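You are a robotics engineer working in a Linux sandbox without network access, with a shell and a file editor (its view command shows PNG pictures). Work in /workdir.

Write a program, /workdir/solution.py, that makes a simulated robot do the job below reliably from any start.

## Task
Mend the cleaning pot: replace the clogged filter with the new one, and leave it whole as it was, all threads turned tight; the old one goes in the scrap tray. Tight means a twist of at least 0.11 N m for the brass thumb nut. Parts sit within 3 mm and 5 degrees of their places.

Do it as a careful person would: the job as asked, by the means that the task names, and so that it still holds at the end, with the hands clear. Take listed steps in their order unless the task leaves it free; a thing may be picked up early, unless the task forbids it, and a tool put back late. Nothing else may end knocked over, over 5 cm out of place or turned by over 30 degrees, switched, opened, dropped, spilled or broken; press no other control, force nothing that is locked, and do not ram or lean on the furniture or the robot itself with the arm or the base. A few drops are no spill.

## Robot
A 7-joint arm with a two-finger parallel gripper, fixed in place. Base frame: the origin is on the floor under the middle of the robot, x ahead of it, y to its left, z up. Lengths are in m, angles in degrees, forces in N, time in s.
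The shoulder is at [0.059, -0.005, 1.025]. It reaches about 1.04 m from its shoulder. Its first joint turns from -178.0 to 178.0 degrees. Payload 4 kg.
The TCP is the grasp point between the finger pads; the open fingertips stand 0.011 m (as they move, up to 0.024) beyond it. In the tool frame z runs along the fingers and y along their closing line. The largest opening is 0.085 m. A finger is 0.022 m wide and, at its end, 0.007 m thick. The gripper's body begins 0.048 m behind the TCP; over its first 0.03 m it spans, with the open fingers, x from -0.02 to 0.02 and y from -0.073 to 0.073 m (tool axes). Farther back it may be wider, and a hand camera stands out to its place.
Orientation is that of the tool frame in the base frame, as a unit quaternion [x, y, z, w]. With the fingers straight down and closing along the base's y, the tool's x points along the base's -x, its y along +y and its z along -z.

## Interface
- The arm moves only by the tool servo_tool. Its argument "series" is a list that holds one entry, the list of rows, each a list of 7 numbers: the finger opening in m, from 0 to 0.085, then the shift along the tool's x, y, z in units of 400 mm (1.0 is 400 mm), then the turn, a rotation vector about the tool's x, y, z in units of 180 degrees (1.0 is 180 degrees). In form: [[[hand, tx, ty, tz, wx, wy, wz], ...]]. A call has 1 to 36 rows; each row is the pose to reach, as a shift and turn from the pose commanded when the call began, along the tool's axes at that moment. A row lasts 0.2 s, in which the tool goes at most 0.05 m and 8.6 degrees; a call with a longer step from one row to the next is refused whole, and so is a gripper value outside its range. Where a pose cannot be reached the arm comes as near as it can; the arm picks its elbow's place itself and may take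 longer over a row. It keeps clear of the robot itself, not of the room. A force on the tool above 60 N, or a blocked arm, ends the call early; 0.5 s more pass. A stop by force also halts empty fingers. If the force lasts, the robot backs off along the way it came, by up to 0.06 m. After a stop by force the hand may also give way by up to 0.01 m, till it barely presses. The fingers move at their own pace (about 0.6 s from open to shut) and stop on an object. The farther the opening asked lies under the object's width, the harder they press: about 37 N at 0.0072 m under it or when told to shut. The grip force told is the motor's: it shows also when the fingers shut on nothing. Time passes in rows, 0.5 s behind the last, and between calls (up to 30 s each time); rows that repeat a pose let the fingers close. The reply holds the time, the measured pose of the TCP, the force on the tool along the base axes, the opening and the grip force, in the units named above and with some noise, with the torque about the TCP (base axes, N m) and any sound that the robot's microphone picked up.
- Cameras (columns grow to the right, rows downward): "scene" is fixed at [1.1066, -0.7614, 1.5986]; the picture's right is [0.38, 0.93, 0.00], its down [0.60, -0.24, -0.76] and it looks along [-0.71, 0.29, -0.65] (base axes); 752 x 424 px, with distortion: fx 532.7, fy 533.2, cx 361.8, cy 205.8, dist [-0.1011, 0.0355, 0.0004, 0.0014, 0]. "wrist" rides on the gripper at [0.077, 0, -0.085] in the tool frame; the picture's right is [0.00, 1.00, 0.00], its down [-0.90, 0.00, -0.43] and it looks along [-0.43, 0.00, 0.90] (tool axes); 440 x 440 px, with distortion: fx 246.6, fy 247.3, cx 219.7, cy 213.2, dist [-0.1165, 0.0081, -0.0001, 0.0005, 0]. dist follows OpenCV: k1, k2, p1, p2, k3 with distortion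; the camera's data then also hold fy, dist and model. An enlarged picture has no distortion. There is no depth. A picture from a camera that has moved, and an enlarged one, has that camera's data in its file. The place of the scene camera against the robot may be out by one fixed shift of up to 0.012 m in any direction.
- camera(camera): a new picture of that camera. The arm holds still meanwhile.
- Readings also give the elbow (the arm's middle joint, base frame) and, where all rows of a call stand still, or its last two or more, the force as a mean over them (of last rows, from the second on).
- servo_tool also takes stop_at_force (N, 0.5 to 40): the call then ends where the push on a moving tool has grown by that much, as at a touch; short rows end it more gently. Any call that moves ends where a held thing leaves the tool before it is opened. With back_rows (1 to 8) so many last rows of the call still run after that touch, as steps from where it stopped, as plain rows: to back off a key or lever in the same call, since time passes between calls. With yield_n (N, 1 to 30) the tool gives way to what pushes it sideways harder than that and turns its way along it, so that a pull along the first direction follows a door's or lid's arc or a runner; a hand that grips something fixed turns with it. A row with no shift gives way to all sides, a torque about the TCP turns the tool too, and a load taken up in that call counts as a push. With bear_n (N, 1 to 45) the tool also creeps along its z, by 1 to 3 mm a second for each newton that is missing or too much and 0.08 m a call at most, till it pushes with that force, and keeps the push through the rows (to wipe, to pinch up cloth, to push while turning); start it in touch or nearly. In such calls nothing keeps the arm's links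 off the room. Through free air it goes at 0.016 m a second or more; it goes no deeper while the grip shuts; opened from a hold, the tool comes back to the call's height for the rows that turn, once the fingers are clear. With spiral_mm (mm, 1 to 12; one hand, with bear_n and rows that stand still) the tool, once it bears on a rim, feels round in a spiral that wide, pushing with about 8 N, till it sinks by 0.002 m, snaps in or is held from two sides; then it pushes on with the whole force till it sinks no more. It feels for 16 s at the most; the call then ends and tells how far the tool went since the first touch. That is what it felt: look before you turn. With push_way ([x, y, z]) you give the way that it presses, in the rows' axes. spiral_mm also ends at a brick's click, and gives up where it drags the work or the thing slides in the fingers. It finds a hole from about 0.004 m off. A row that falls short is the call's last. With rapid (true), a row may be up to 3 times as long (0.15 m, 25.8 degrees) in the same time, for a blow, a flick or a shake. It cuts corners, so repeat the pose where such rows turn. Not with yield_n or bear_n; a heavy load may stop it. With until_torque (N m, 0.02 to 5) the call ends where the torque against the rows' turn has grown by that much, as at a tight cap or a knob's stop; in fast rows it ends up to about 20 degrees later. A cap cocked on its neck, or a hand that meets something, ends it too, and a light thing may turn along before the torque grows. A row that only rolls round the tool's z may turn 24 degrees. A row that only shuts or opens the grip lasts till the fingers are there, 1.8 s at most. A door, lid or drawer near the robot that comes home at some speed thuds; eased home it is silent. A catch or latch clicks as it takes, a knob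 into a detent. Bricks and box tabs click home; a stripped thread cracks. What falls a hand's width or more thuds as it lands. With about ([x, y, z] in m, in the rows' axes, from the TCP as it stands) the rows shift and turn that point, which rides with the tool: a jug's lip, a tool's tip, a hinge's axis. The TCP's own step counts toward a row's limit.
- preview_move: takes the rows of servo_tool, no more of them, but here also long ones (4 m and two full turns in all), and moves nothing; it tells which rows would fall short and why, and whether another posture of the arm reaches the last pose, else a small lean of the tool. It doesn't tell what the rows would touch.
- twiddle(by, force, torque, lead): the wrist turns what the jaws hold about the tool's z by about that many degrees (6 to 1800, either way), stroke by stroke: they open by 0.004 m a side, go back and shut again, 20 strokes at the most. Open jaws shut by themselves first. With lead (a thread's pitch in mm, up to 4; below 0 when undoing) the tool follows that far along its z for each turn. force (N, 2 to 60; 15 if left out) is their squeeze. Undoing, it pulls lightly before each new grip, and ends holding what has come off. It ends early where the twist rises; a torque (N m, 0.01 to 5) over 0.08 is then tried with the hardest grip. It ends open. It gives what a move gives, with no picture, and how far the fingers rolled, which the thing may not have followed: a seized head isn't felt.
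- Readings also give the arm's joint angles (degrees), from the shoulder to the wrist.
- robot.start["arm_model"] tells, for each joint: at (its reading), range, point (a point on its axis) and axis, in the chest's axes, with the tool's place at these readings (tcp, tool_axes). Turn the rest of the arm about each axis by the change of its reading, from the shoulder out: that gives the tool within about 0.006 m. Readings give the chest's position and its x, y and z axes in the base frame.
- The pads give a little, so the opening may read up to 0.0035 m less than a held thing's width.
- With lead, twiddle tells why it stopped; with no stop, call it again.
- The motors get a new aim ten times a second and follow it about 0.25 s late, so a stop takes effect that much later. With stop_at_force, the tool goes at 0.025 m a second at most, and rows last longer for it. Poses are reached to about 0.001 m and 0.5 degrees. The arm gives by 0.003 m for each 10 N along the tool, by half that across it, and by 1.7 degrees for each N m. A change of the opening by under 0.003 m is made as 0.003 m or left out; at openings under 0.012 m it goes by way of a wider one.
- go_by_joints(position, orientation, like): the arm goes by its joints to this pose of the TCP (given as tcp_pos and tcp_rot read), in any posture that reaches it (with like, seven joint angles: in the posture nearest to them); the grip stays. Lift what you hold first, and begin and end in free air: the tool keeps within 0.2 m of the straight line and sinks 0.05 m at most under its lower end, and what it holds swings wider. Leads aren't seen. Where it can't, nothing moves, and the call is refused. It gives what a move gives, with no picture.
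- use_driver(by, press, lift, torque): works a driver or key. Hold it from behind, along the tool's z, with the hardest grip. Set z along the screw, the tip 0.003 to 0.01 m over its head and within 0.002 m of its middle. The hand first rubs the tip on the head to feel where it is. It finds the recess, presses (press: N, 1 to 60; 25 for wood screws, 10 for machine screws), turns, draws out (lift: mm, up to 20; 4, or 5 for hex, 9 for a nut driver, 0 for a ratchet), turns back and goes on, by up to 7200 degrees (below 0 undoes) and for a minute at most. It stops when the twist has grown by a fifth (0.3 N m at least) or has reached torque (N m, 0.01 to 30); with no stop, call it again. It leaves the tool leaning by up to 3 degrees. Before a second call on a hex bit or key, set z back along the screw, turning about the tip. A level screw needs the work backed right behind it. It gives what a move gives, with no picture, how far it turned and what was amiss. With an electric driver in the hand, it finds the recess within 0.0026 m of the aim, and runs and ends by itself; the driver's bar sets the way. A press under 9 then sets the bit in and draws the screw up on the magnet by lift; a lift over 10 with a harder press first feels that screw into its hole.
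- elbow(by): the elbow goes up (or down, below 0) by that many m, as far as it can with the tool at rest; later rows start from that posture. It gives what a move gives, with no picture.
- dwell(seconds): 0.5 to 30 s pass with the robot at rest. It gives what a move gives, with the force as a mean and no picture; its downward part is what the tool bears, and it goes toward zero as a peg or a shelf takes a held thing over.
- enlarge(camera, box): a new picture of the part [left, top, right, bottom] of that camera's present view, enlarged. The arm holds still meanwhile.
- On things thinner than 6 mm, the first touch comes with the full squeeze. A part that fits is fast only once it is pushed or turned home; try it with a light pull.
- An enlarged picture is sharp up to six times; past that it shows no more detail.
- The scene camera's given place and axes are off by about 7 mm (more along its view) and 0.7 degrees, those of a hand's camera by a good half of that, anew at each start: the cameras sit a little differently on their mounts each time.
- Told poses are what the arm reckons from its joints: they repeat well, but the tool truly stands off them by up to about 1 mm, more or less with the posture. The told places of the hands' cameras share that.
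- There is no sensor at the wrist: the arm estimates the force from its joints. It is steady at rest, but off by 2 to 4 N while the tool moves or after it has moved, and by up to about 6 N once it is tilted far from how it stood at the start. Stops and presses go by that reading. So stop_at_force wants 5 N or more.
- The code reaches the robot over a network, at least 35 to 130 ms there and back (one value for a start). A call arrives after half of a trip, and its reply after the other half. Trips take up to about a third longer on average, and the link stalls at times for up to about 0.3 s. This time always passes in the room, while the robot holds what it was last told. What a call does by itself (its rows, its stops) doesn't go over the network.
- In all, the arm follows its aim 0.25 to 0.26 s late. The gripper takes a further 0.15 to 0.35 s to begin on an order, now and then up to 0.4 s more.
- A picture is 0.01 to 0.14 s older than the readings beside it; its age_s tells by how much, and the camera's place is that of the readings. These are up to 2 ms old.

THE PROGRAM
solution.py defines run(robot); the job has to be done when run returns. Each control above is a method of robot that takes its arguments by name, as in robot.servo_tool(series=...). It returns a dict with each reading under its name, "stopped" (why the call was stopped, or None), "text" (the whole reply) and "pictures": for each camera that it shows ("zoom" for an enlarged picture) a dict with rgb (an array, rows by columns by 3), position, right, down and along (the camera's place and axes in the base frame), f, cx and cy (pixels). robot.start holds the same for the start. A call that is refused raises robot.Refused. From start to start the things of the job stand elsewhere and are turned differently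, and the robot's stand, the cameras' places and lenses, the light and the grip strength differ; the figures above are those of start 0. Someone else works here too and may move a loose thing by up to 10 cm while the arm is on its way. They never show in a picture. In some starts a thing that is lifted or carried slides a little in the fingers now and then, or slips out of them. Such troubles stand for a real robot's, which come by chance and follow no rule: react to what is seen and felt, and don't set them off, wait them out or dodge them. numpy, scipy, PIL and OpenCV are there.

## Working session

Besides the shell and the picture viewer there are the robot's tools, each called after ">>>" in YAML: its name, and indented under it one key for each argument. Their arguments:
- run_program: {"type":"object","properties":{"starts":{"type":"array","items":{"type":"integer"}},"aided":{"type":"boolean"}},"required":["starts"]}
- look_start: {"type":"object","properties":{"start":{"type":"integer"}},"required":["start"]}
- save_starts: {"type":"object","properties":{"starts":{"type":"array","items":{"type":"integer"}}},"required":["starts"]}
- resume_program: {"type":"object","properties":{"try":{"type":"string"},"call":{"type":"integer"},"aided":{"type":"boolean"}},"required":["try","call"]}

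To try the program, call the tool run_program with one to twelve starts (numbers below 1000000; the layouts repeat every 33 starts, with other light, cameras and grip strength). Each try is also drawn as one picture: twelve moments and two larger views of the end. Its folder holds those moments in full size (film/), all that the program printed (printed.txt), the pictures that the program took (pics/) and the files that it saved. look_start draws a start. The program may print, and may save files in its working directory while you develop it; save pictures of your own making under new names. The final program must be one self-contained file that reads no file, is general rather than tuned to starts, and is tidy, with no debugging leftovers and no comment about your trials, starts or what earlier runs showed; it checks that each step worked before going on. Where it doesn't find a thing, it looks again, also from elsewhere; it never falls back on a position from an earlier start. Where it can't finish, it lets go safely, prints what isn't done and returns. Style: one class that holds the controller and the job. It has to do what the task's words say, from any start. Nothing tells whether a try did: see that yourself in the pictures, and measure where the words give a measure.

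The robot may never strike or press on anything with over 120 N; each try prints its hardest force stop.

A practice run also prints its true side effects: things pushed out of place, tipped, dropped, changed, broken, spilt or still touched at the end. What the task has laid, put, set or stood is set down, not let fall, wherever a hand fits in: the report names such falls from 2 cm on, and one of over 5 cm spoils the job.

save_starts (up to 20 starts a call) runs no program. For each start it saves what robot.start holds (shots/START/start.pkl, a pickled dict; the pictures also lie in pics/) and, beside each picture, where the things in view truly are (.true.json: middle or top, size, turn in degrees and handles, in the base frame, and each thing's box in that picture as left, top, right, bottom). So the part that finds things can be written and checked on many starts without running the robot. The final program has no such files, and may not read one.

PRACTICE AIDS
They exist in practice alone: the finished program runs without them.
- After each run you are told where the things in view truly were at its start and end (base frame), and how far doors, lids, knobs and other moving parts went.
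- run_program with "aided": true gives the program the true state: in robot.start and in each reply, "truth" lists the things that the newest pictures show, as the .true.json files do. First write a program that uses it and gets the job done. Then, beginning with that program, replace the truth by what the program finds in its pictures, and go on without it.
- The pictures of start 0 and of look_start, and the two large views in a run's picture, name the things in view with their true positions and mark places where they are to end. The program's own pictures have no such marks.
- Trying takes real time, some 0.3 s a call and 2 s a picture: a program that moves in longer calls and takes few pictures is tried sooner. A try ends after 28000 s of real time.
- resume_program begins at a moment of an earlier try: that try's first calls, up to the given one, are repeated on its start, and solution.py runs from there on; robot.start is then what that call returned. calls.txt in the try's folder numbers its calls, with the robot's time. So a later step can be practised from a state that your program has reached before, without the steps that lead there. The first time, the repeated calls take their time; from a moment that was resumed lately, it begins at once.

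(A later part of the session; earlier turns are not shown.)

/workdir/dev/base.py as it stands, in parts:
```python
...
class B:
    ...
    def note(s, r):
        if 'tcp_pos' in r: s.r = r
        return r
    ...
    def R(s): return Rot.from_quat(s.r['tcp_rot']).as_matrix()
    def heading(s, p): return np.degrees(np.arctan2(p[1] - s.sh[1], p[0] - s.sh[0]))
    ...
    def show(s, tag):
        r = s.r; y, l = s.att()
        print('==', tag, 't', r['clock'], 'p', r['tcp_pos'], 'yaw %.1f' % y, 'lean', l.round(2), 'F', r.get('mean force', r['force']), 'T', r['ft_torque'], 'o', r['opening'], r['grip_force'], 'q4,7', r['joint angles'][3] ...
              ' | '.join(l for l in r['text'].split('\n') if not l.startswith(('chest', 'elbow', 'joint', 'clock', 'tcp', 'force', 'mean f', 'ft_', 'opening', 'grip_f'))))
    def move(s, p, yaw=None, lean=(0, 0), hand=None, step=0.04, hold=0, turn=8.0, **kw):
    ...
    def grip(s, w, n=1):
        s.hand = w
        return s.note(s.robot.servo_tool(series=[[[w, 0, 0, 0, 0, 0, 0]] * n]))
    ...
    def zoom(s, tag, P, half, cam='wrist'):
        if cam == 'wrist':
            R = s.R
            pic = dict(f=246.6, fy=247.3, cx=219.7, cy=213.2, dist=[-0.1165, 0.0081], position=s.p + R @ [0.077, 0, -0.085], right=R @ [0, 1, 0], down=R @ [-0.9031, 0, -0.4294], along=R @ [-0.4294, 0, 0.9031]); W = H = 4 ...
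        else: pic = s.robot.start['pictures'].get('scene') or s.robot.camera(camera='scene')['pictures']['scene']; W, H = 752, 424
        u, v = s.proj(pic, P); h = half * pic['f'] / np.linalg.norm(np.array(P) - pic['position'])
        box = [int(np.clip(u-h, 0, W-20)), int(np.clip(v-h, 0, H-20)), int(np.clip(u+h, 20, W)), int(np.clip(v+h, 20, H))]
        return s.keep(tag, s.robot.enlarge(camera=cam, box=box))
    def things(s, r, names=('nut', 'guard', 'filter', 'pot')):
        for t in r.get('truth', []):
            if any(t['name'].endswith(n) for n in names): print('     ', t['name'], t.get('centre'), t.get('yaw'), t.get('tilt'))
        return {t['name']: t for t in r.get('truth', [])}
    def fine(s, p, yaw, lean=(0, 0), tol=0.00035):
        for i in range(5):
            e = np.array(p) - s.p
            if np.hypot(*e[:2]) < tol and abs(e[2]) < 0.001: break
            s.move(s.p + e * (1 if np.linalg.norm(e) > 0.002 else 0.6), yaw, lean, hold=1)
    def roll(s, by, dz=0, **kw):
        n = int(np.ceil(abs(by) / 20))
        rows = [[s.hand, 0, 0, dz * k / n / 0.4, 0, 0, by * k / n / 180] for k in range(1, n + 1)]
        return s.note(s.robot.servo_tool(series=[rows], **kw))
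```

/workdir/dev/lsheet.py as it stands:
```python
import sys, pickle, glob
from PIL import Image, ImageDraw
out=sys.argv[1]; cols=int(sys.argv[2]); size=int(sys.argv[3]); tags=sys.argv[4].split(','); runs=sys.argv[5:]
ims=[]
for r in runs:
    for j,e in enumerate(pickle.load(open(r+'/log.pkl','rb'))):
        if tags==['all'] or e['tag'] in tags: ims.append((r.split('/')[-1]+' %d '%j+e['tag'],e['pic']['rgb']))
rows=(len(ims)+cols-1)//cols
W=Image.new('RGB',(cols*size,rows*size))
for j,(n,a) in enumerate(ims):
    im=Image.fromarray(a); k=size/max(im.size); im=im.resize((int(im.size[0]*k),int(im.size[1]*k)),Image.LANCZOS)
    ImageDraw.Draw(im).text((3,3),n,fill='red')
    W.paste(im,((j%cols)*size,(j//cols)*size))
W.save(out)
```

```bash
cd /workdir && python dev/lsheet.py pics/s.png 6 320 all runs/012_start14 && cat runs/012_start14/log.txt | cut -c1-330 | head -120
```

```text
== start t 5.0 p [0.295, -0.5558, 0.8846] yaw -37.4 lean [-0.18  0.18] F [0.4, -0.3, 0.0] T [-0.06, 0.0, 0.0] o 0.0452 0.1 q4,7 64.5 -133.1 
== gr t 6.9 p [0.2954, -0.5553, 0.8847] yaw -37.4 lean [-0.18  0.18] F [0.86, 0.76, 0.59] T [-0.05, -0.04, 0.0] o 0.0256 36.8 q4,7 64.5 -133.1 
== un t 12.2 p [0.295, -0.5557, 0.8862] yaw 263.1 lean [ 0.08 -0.09] F [0.0, 1.3, 2.7] T [0.38, -0.1, 0.0] o 0.0256 36.6 q4,7 62.4 121.2 
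== back t 19.8 p [0.2949, -0.5561, 0.8859] yaw -37.2 lean [-0.11  0.04] F [-0.3, 0.4, 0.8] T [-0.11, -0.05, -0.05] o 0.0356 0.1 q4,7 65.0 -120.8 
== gr t 21.0 p [0.2958, -0.5556, 0.8855] yaw -36.7 lean [0.04 0.11] F [1.26, 1.66, 1.81] T [-0.09, 0.08, 0.03] o 0.0256 36.6 q4,7 65.2 -120.3 
== un t 26.1 p [0.2949, -0.5561, 0.8877] yaw 263.2 lean [0.01 0.16] F [1.6, 3.3, 3.5] T [0.03, 0.13, 0.09] o 0.0256 37.1 q4,7 61.9 121.7 
== back t 33.2 p [0.2949, -0.5562, 0.8867] yaw -37.2 lean [-0.18 -0.18] F [1.1, -0.1, 2.2] T [-0.11, 0.12, -0.06] o 0.0356 0.0 q4,7 65.2 -120.6 
== gr t 34.5 p [0.2954, -0.5554, 0.886] yaw -37.0 lean [0. 0.] F [1.47, 0.69, 1.95] T [0.07, 0.06, -0.12] o 0.0256 36.6 q4,7 65.2 -120.5 
== un t 39.6 p [0.2949, -0.556, 0.8878] yaw 262.9 lean [ 0.08 -0.09] F [1.3, 1.1, 3.4] T [0.26, 0.03, 0.01] o 0.0256 36.9 q4,7 62.2 121.9 
== back t 50.0 p [0.295, -0.5563, 0.8871] yaw -36.7 lean [-0.14 -0.07] F [-0.6, -0.1, -0.1] T [0.04, -0.03, -0.15] o 0.0356 0.0 q4,7 65.0 -118.5 
== gr t 51.2 p [0.2953, -0.5557, 0.8872] yaw -36.7 lean [-0.11  0.04] F [0.11, 1.04, 0.6] T [-0.05, -0.14, -0.05] o 0.0256 37.0 q4,7 65.0 -118.5 
== un t 56.3 p [0.2951, -0.5561, 0.889] yaw 263.7 lean [-0.01 -0.16] F [3.3, 0.2, 3.8] T [-0.08, 0.38, -0.02] o 0.0256 36.2 q4,7 62.1 121.4 
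== back t 63.6 p [0.2951, -0.5563, 0.8876] yaw -36.8 lean [-0.22  0.07] F [2.1, -1.7, 1.7] T [0.27, 0.26, -0.06] o 0.0356 0.1 q4,7 64.7 -119.2 
== gr t 65.0 p [0.2956, -0.5558, 0.8876] yaw -36.7 lean [ 0.29 -0.22] F [2.24, -1.29, 1.39] T [0.21, 0.31, 0.09] o 0.0256 36.7 q4,7 65.4 -118.8 
== un t 70.0 p [0.2948, -0.5563, 0.8897] yaw 263.3 lean [ 0.08 -0.09] F [-0.8, -1.5, 3.3] T [-0.15, -0.1, -0.1] o 0.0256 36.5 q4,7 62.0 122.5 
== back t 81.5 p [0.2944, -0.5557, 0.8884] yaw -37.4 lean [0.29 0.14] F [0.7, -0.2, 1.4] T [0.02, 0.16, 0.14] o 0.0356 0.0 q4,7 65.0 -118.9 
      cleaning pot [0.299, -0.556, 0.803] -175.0 0
      new filter [0.417, -0.568, 0.753] -59.0 0
      blue filter guard [0.295, -0.557, 0.843] -175.0 0
      brass thumb nut [0.295, -0.556, 0.87] -112.0 0
      clogged filter [0.295, -0.556, 0.841] -175.0 0
== tw t 125.8 p [0.2956, -0.555, 0.8965] yaw 272.4 lean [-0.08  0.08] F [-0.3, -1.3, -1.4] T [0.11, 0.0, -0.21] o 0.0256 36.5 q4,7 62.5 153.9 fingers rolled: -670.0 | strokes: 4 | stopped: it has come off its thread and is still held
== held t 126.8 p [0.2956, -0.5549, 0.8964] yaw 272.4 lean [-0.08  0.08] F [-0.02, -1.26, -1.44] T [0.11, 0.04, -0.21] o 0.0256 36.6 q4,7 62.5 153.9 
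== lift t 128.2 p [0.2961, -0.5553, 0.9264] yaw 272.4 lean [-0.08  0.08] F [1.2, -0.1, 0.0] T [0.01, 0.22, -0.05] o 0.0256 36.2 q4,7 59.4 154.2 
      cleaning pot [0.298, -0.556, 0.803] -175.0 0
      new filter [0.417, -0.568, 0.753] -59.0 0
      blue filter guard [0.295, -0.556, 0.843] -175.0 0
      brass thumb nut [0.296, -0.556, 0.907] -162.0 0
      clogged filter [0.295, -0.556, 0.841] -175.0 0
== nut touch t 136.8 p [0.2752, -0.4055, 0.7674] yaw 117.9 lean [-0.14  0.22] F [1.6, -0.8, 1.2] T [0.15, 0.19, 0.07] o 0.0256 36.7 q4,7 104.0 18.6 stopped in row 8: the force on the tool changed by as much as was asked; the commanded pose now lies on the row's line, as far along as the tool got
      brass thumb nut [0.275, -0.406, 0.748] 43.0 0
== guard t 151.4 p [0.2952, -0.5564, 0.8619] yaw 185.4 lean [0.33 0.25] F [0.05, -0.4, 0.83] T [0.1, -0.07, 0.05] o 0.0364 37.1 q4,7 65.4 76.2 
== guard up t 153.4 p [0.2953, -0.5556, 0.9146] yaw 184.8 lean [-0.46  0.1 ] F [0.3, 0.3, 0.5] T [-0.09, 0.11, -0.09] o 0.0364 36.7 q4,7 60.9 74.9 
      cleaning pot [0.298, -0.556, 0.803] -175.0 0
      new filter [0.417, -0.568, 0.753] -59.0 0
      blue filter guard [0.295, -0.556, 0.896] -175.0 1
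      brass thumb nut [0.275, -0.406, 0.748] 43.0 0
      clogged filter [0.295, -0.556, 0.841] -175.0 0
== guard touch t 159.8 p [0.3856, -0.4313, 0.7738] yaw 126.7 lean [ 0.2 -0.1] F [0.2, -1.1, 0.3] T [0.14, 0.05, 0.18] o 0.0364 36.8 q4,7 86.6 14.3 stopped in row 10: the force on the tool changed by as much as was asked; the commanded pose now lies on the row's line, as far along as the tool got
      blue filter guard [0.385, -0.432, 0.755] 127.0 0
== old t 172.9 p [0.2948, -0.5561, 0.8597] yaw 184.7 lean [ 0.24 -0.22] F [-0.26, -1.04, 1.17] T [0.23, -0.13, 0.12] o 0.0252 37.2 q4,7 66.1 75.5 
== old up t 175.0 p [0.2948, -0.5559, 0.9155] yaw 185.2 lean [-0.12  0.11] F [-1.1, 0.2, -0.1] T [-0.21, -0.21, 0.0] o 0.0252 36.9 q4,7 60.9 75.3 
      cleaning pot [0.298, -0.556, 0.803] -175.0 0
      new filter [0.417, -0.568, 0.753] -59.0 0
      blue filter guard [0.385, -0.432, 0.755] 127.0 0
      brass thumb nut [0.275, -0.406, 0.748] 43.0 0
      clogged filter [0.295, -0.556, 0.897] -175.0 1
== filter touch t 181.8 p [0.1463, -0.5508, 0.7755] yaw 98.9 lean [0.16 0.01] F [0.6, 0.2, 1.3] T [-0.05, -0.04, 0.3] o 0.0252 36.6 q4,7 82.3 18.3 stopped in row 8: the force on the tool changed by as much as was asked; the commanded pose now lies on the row's line, as far along as the tool got
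      new filter [0.417, -0.568, 0.753] -59.0 0
      clogged filter [0.146, -0.552, 0.757] 99.0 0
      new filter [0.417, -0.568, 0.753] -59.0 0
      clogged filter [0.146, -0.552, 0.757] 99.0 0
== new t 200.9 p [0.4171, -0.5679, 0.7725] yaw 122.4 lean [ 0.08 -0.57] F [1.09, -0.33, 1.13] T [-0.11, 0.04, -0.02] o 0.0252 36.6 q4,7 49.5 8.7 
      new filter [0.294, -0.557, 0.898] 3.0 1
      clogged filter [0.146, -0.552, 0.757] 99.0 0
== filter above t 209.7 p [0.2947, -0.5561, 0.9023] yaw 184.8 lean [0.11 0.  ] F [-0.7, 0.8, 1.1] T [-0.18, -0.14, -0.02] o 0.0252 36.8 q4,7 62.4 75.1 
== filter down t 211.2 p [0.2949, -0.556, 0.8991] yaw 184.8 lean [0.11 0.  ] F [-1.1, 0.8, 2.3] T [-0.06, -0.17, 0.08] o 0.0252 36.4 q4,7 62.7 75.1 stopped in row 5: the force on the tool changed by as much as was asked; the commanded pose now lies on the row's line, as far along as the tool got
      cleaning pot [0.298, -0.556, 0.803] -175.0 0
      new filter [0.293, -0.556, 0.88] 3.0 1
      clogged filter [0.146, -0.552, 0.757] 99.0 0
== spiral t 218.6 p [0.2967, -0.5551, 0.8603] yaw 184.9 lean [ 0.23 -0.1 ] F [-0.79, 0.15, 6.51] T [-0.03, -0.24, -0.02] o 0.0252 37.3 q4,7 66.1 75.1 the tool went since the first touch: [0.0019, 0.001, -0.0389] | stopped in row 5: it sank and bears again, or is held from two sides; the commanded pose is now the measured one
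      cleaning pot [0.298, -0.556, 0.803] -175.0 0
      new filter [0.295, -0.556, 0.841] 3.0 1
      clogged filter [0.146, -0.552, 0.757] 99.0 0
      cleaning pot [0.298, -0.556, 0.803] -175.0 0
      new filter [0.295, -0.556, 0.841] 4.0 0
      clogged filter [0.146, -0.552, 0.757] 99.0 0
== take t 233.7 p [0.3853, -0.4314, 0.7727] yaw 127.2 lean [-0.1   0.31] F [0.8, -0.97, 2.39] T [0.11, 0.12, -0.02] o 0.0364 36.6 q4,7 85.9 13.0 
      blue filter guard [0.294, -0.556, 0.872] -175.0 0
== guard above t 242.9 p [0.2948, -0.5561, 0.8743] yaw 185.0 lean [-0.01  0.23] F [1.1, 0.4, 2.0] T [-0.12, 0.18, 0.09] o 0.0364 36.8 q4,7 64.3 74.6 
== guard down t 245.8 p [0.2955, -0.5558, 0.861] yaw 185.0 lean [-0.01  0.23] F [0.8, 0.5, 2.4] T [-0.09, -0.04, 0.22] o 0.0364 37.2 q4,7 65.4 74.6 stopped in row 10: the force on the tool changed by as much as was asked; the commanded pose now lies on the row's line, as far along as the tool got
      cleaning pot [0.298, -0.556, 0.803] -175.0 0
      blue filter guard [0.295, -0.556, 0.843] -175.0 0
      cleaning pot [0.298, -0.556, 0.803] -175.0 0
      blue filter guard [0.295, -0.556, 0.843] -175.0 0
== take t 262.4 p [0.2763, -0.4056, 0.7662] yaw 118.2 lean [-0.12 -0.2 ] F [0.24, -0.74, 0.47] T [0.04, -0.17, 0.0] o 0.0256 36.9 q4,7 104.1 15.9 
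      brass thumb nut [0.293, -0.557, 0.893] 110.0 1
== nut above t 271.5 p [0.2952, -0.5561, 0.8967] yaw 185.3 lean [-0.11 -0.12] F [0.7, -0.9, 0.6] T [-0.03, 0.17, -0.05] o 0.0256 37.1 q4,7 62.8 74.4 
== nut down t 273.2 p [0.2949, -0.5569, 0.8931] yaw 185.2 lean [0.34 0.13] F [0.8, 0.2, 1.6] T [0.03, 0.06, 0.08] o 0.0256 36.9 q4,7 63.0 74.7 stopped in row 5: the force on the tool changed by as much as was asked; the commanded pose now lies on the row's line, as far along as the tool got
      cleaning pot [0.298, -0.556, 0.803] -175.0 0
      brass thumb nut [0.294, -0.557, 0.875] 110.0 1
== tw t 297.2 p [0.2961, -0.5567, 0.8901] yaw 104.8 lean [0.37 0.29] F [0.75, 1.24, 1.21] T [-0.3, -0.03, 0.02] o 0.0 29.6 q4,7 63.3 1.5 fingers rolled: 260.0 | strokes: 2 | stopped: the grip shut on nothing
      cleaning pot [0.298, -0.556, 0.803] -175.0 0
      brass thumb nut [0.309, -0.441, 0.748] 108.0 180
      cleaning pot [0.298, -0.556, 0.803] -175.0 0
      new filter [0.295, -0.556, 0.841] 3.0 0
      blue filter guard [0.295, -0.556, 0.843] -161.0 0
      brass thumb nut [0.309, -0.441, 0.748] 108.0 180
      clogged filter [0.146, -0.552, 0.757] 99.0 0
```

View /workdir/pics/s.png

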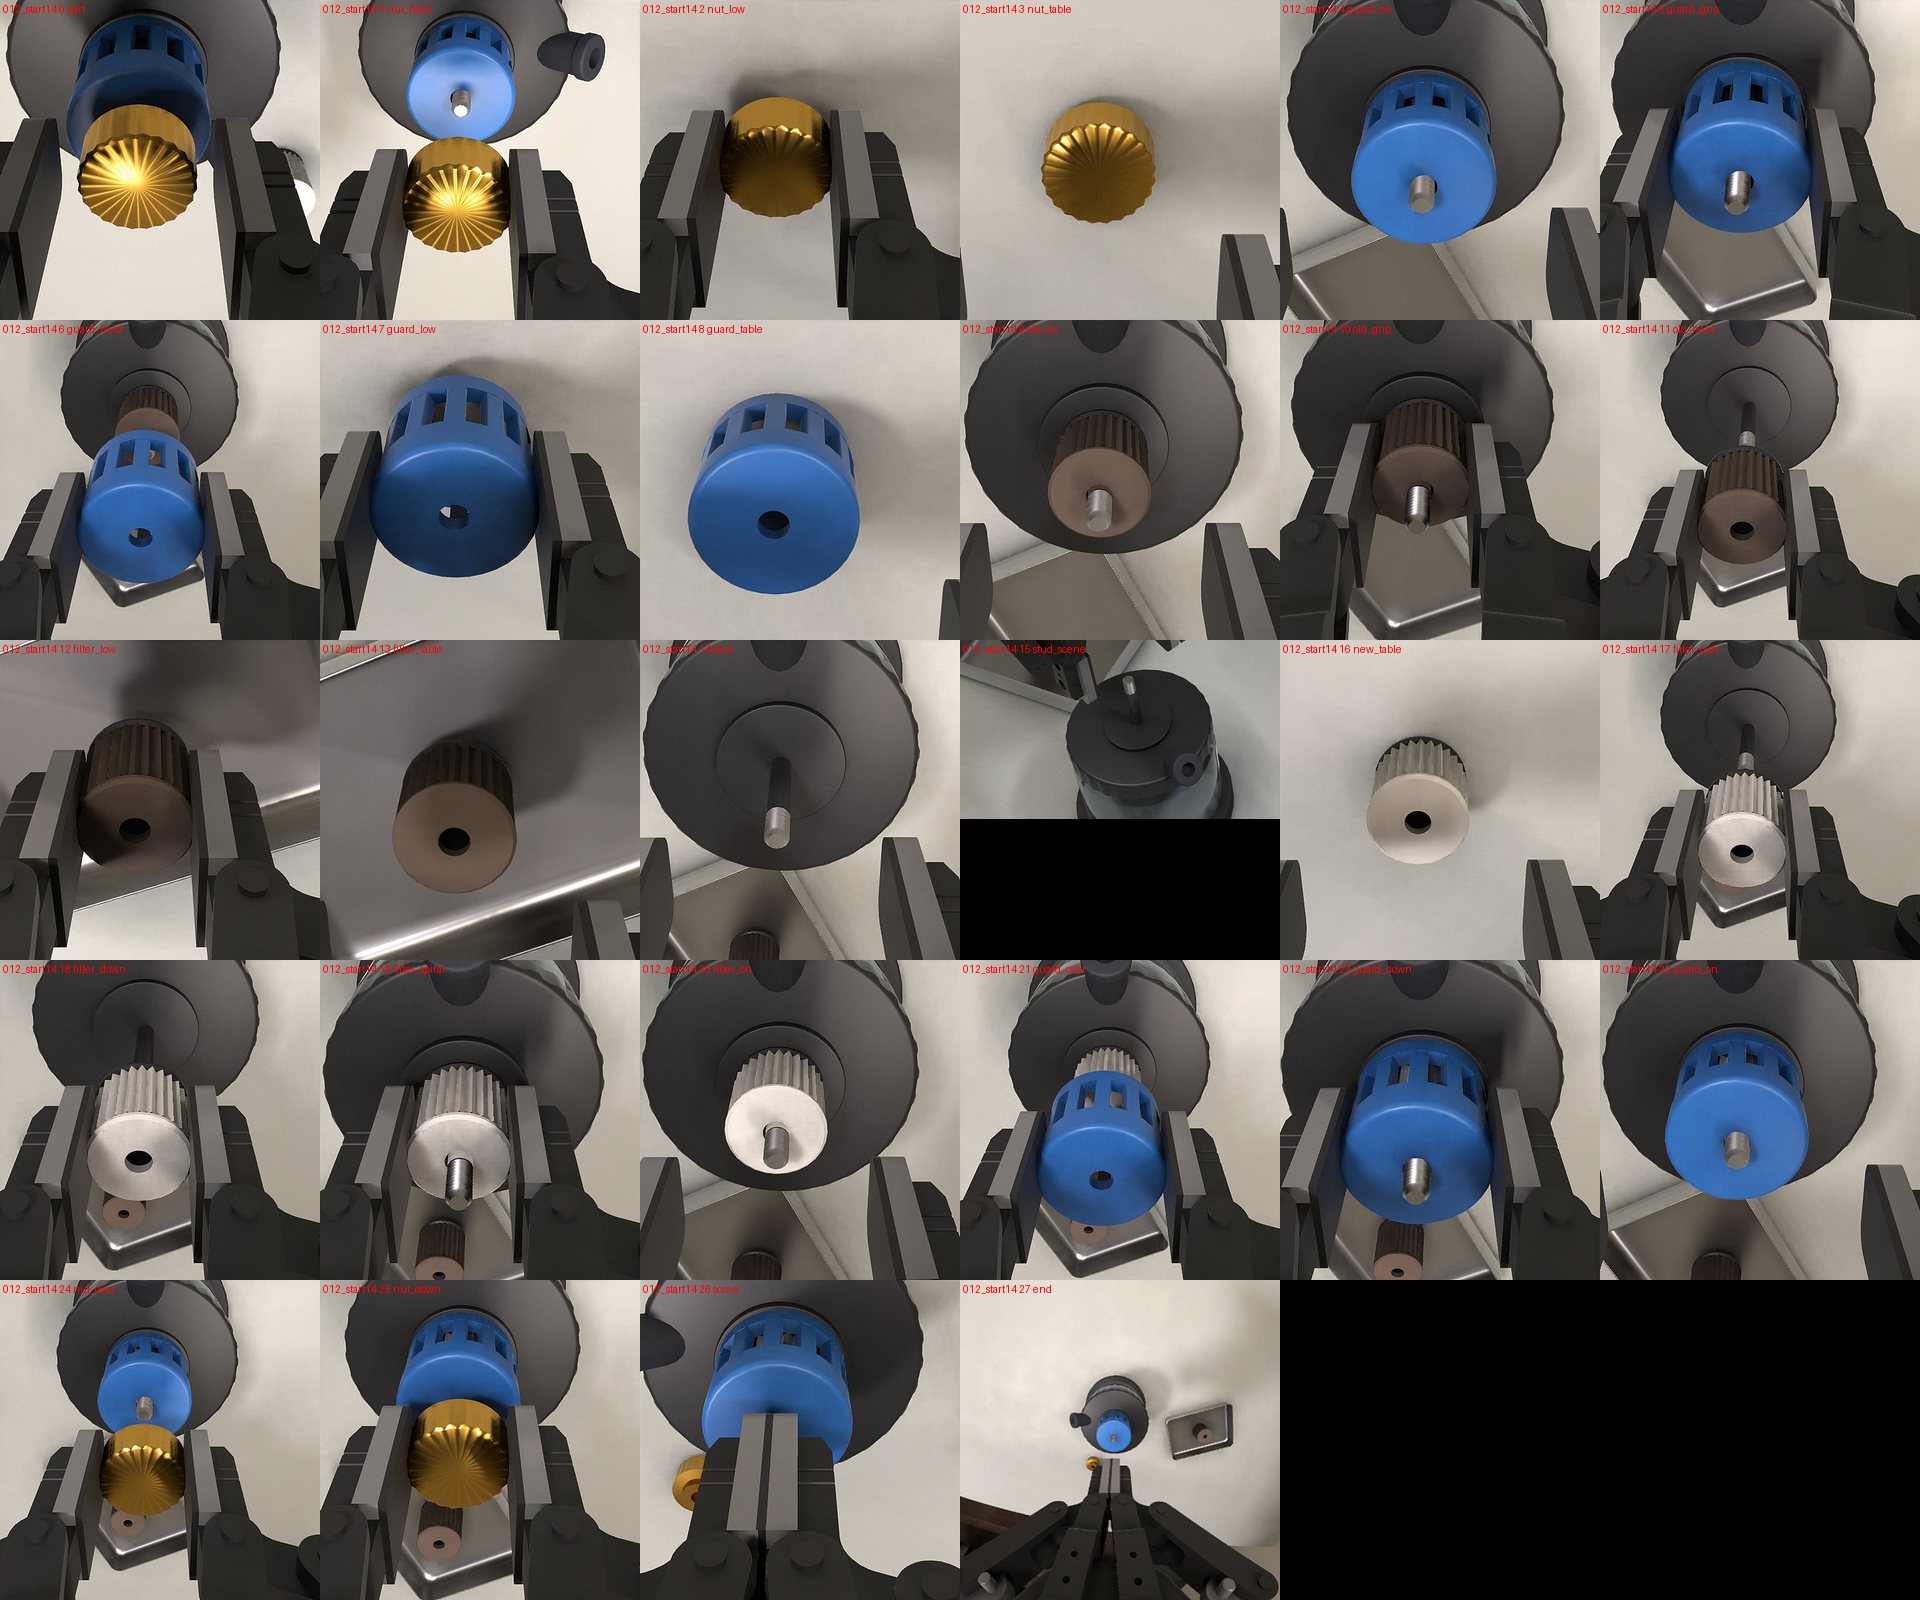

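View /workdir/start0/pics/000_scene.png

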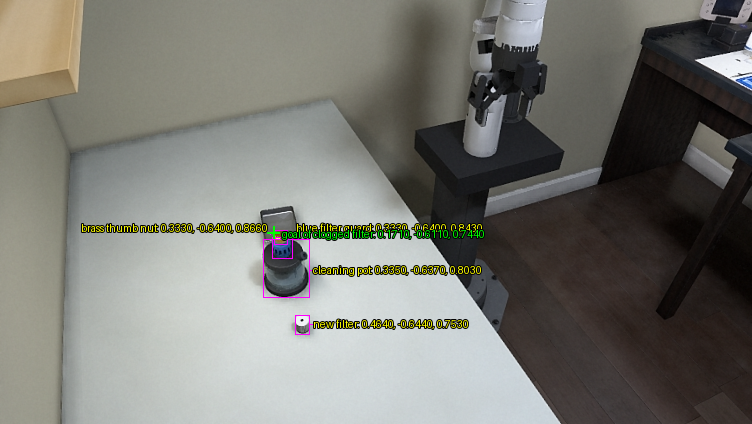

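```bash
cd /workdir && python - <<'E'
import pickle, numpy as np
for i in range(0,33,4):
    s=pickle.load(open(f'shots/{i}/start.pkl','rb'))
    print(i, s['chest position'], s['tcp_pos'], s['arm_model']['joints'][1] if 'joints' in s['arm_model'] else list(s['arm_model'])[:5])
print(s['arm_model']); print(s.keys())
E
cat > dev/e8.py <<'E'
def run(robot):
    import sys; o = sys.stdout; sys.stdout = open('log.txt', 'w', buffering=1)
    try: job(robot)
    finally: sys.stdout = o
def job(robot):
    b = B(robot)
    T = {t['name']: t for t in robot.start['truth']}
    ax = np.array(T['brass thumb nut']['centre'][:2])
    y = b.heading(ax) + 180
    b.move([*ax, 0.935], y, hand=0.045, hold=2)
    def step(d, n=1, hold=0):
        p0 = b.p; R0 = b.R
        rows = [[b.hand, *(b.R.T @ np.array(d) * 1e-3 * k / n / 0.4), 0, 0, 0] for k in range(1, n + 1)]
        b.note(robot.servo_tool(series=[[[float(x) for x in r] for r in rows + rows[-1:] * hold]]))
        print('step', d, ((b.p - p0) * 1000).round(1), Rot.from_matrix(b.R @ R0.T).as_rotvec(degrees=True).round(2), b.r['clock'])
    step([0,0,0]); step([0,0,0],1,4)
    for d in ([0.3,0,0],[-0.3,0,0],[0,0.3,0],[0,-0.3,0]):
        for k in range(5): step(d)
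    for k in range(3): step([0,0,-4],2)
    for d in ([0.4,0,-2],[-0.4,0,-2],[0,0.4,-2],[0,-0.4,-2]):
        for k in range(2): step(d,2)
    b.move([*ax, 0.8845], y, step=0.01); b.fine([*ax, 0.8845], y); b.show('at')
    for tq in (0.1, 0.15, 0.2, 0.25, 0.3, 0.4, 0.6, 1.0):
        b.note(robot.twiddle(by=25, lead=1.0, force=15, torque=tq)); b.show('tw %.2f' % tq)
        b.things(b.zoom('tw', [*ax, 0.865], 0.035), ('nut', 'pot', 'guard'))
    b.grip(0.0); b.show('grip')
    for F in (10, 20, 30):
        b.note(robot.servo_tool(series=[[[0.0,0,0,0,0,0,0]]*5], bear_n=F)); b.show('bear')
        b.roll(20, bear_n=F); b.show('roll %d' % F)
        b.things(b.zoom('tw', [*ax, 0.865], 0.035), ('nut', 'pot', 'guard'))
E
cat dev/base.py dev/e8.py > solution.py
```

```text
0 [-0.0, 0.0, 1.025] [0.4045, -0.2182, 1.0896] ['at', 'range', 'point', 'axis', 'slides']
4 [0.0002, -0.0, 1.0247] [0.1778, -0.3314, 1.1293] ['at', 'range', 'point', 'axis', 'slides']
8 [-0.0, 0.0001, 1.0249] [0.4175, -0.1918, 1.0938] ['at', 'range', 'point', 'axis', 'slides']
12 [-0.0, 0.0001, 1.0248] [0.0726, -0.3689, 1.0852] ['at', 'range', 'point', 'axis', 'slides']
16 [-0.0002, 0.0, 1.0247] [-0.0406, -0.4581, 1.0462] ['at', 'range', 'point', 'axis', 'slides']
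20 [-0.0, 0.0001, 1.0247] [-0.0197, -0.3758, 1.1225] ['at', 'range', 'point', 'axis', 'slides']
24 [0.0, -0.0, 1.0247] [0.3907, -0.2427, 1.113] ['at', 'range', 'point', 'axis', 'slides']
28 [0.0001, 0.0001, 1.0248] [0.1943, -0.4167, 1.0818] ['at', 'range', 'point', 'axis', 'slides']
32 [-0.0001, -0.0001, 1.0248] [-0.0756, -0.3686, 1.1037] ['at', 'range', 'point', 'axis', 'slides']
{'at': [-109.92, 10.81, 0.63, 83.75, -0.16, 85.38, -69.6], 'range': [[-175.0, 175.0], [-126.0, 126.0], [-175.0, 175.0], [2.0, 145.0], [-175.0, 175.0], [-117.0, 117.0], [-175.0, 175.0]], 'point': [[0.06, 0.0, -0.1284], [0.0549, 0.0018, 0.0], [0.0355, -0.0331, 0.2066], [0.028, -0.0724, 0.4133], [-0.0389, -0.2692, 0.3967], [-0.0758, -0.3681, 0.3883], [-0.0756, -0.3684, 0.2208]], 'axis': [[0.0, 0.0, 1.0], [0.9402, -0.3407, 0.0], [0.0639, 0.1763, -0.9823], [0.9365, -0.3508, -0.002], [0.3498, 0.9334, 0.0794], [0.9364, -0.351, 0.0007], [-0.0003, 0.0012, 1.0]], 'slides': [False, False, False, False, False, False, False], 'tcp': [-0.0756, -0.3686, 0.0788], 'tool_axes': [[-1.0, 0.0026, -0.0003], [0.0026, 1.0, -0.0012], [0.0003, -0.0012, -1.0]]}
dict_keys(['stopped', 'text', 'clock', 'tcp_pos', 'tcp_rot', 'force', 'ft_torque', 'opening', 'grip_force', 'joint angles', 'elbow', 'chest position', 'chest axes', 'pictures', 'arm_model'])
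```

>>> run_program:
  starts: [14,1,9]
  aided: true

```text
start 14: the program ran to its end; ended at 131 s after 61 calls; force stops 0; side effects: filter guard is still touched; filter nut is still touched; picture: runs/013_start14/film.png
truly, at the start (base frame, m): cleaning pot middle [0.299, -0.556, 0.803], turned -175.0 degrees; new filter middle [0.417, -0.568, 0.753], turned -59.0 degrees; blue filter guard middle [0.295, -0.556, 0.843], turned -175.0 degrees; brass thumb nut middle [0.295, -0.556, 0.866], turned -175.0 degrees; clogged filter middle [0.295, -0.556, 0.841], turned -175.0 degrees; scrap tray top [0.146, -0.551, 0.744], turned -149.0 degrees
truly, at the end (base frame, m): cleaning pot middle [0.299, -0.559, 0.803], turned 131.0 degrees; new filter middle [0.417, -0.568, 0.753], turned -59.0 degrees; blue filter guard middle [0.297, -0.556, 0.843], turned 131.0 degrees; brass thumb nut middle [0.297, -0.556, 0.866], turned 82.0 degrees; clogged filter middle [0.297, -0.556, 0.841], turned 131.0 degrees; scrap tray top [0.146, -0.551, 0.744], turned -149.0 degrees; scrap tray middle [0.146, -0.551, 0.749], turned -149.0 degrees

start 1: the program ran to its end; ended at 121 s after 63 calls; force stops 0; side effects: filter guard is still touched; filter nut is still touched; picture: runs/013_start1/film.png
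truly, at the start (base frame, m): cleaning pot middle [0.29, -0.44, 0.803], turned -173.0 degrees; new filter middle [0.401, -0.489, 0.753], turned -83.0 degrees; blue filter guard middle [0.287, -0.44, 0.843], turned -173.0 degrees; brass thumb nut middle [0.287, -0.44, 0.866], turned -173.0 degrees; clogged filter middle [0.287, -0.44, 0.841], turned -173.0 degrees; scrap tray top [0.121, -0.494, 0.744], turned -178.0 degrees
truly, at the end (base frame, m): cleaning pot middle [0.29, -0.443, 0.803], turned 122.0 degrees; new filter middle [0.401, -0.489, 0.753], turned -83.0 degrees; blue filter guard middle [0.288, -0.44, 0.843], turned 122.0 degrees; brass thumb nut middle [0.288, -0.44, 0.866], turned 65.0 degrees; clogged filter middle [0.288, -0.44, 0.841], turned 122.0 degrees; scrap tray top [0.121, -0.494, 0.744], turned -178.0 degrees; scrap tray middle [0.121, -0.494, 0.749], turned -178.0 degrees

start 9: the program ran to its end; ended at 126 s after 66 calls; force stops 0; side effects: filter guard is still touched; filter nut is still touched; picture: runs/013_start9/film.png
truly, at the start (base frame, m): cleaning pot middle [0.329, -0.62, 0.803], turned 120.0 degrees; new filter middle [0.454, -0.554, 0.753], turned -98.0 degrees; blue filter guard middle [0.327, -0.617, 0.843], turned 120.0 degrees; brass thumb nut middle [0.327, -0.617, 0.866], turned 120.0 degrees; clogged filter middle [0.327, -0.617, 0.841], turned 120.0 degrees; scrap tray top [0.162, -0.504, 0.744], turned 162.0 degrees; scrap tray middle [0.162, -0.504, 0.749], turned 162.0 degrees
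truly, at the end (base frame, m): cleaning pot middle [0.328, -0.621, 0.804], turned 80.0 degrees; new filter middle [0.454, -0.554, 0.753], turned -98.0 degrees; blue filter guard middle [0.329, -0.617, 0.843], turned 80.0 degrees; brass thumb nut middle [0.329, -0.617, 0.866], turned 21.0 degrees; clogged filter middle [0.329, -0.617, 0.841], turned 80.0 degrees; scrap tray top [0.162, -0.504, 0.744], turned 162.0 degrees; scrap tray middle [0.162, -0.504, 0.749], turned 162.0 degrees
```

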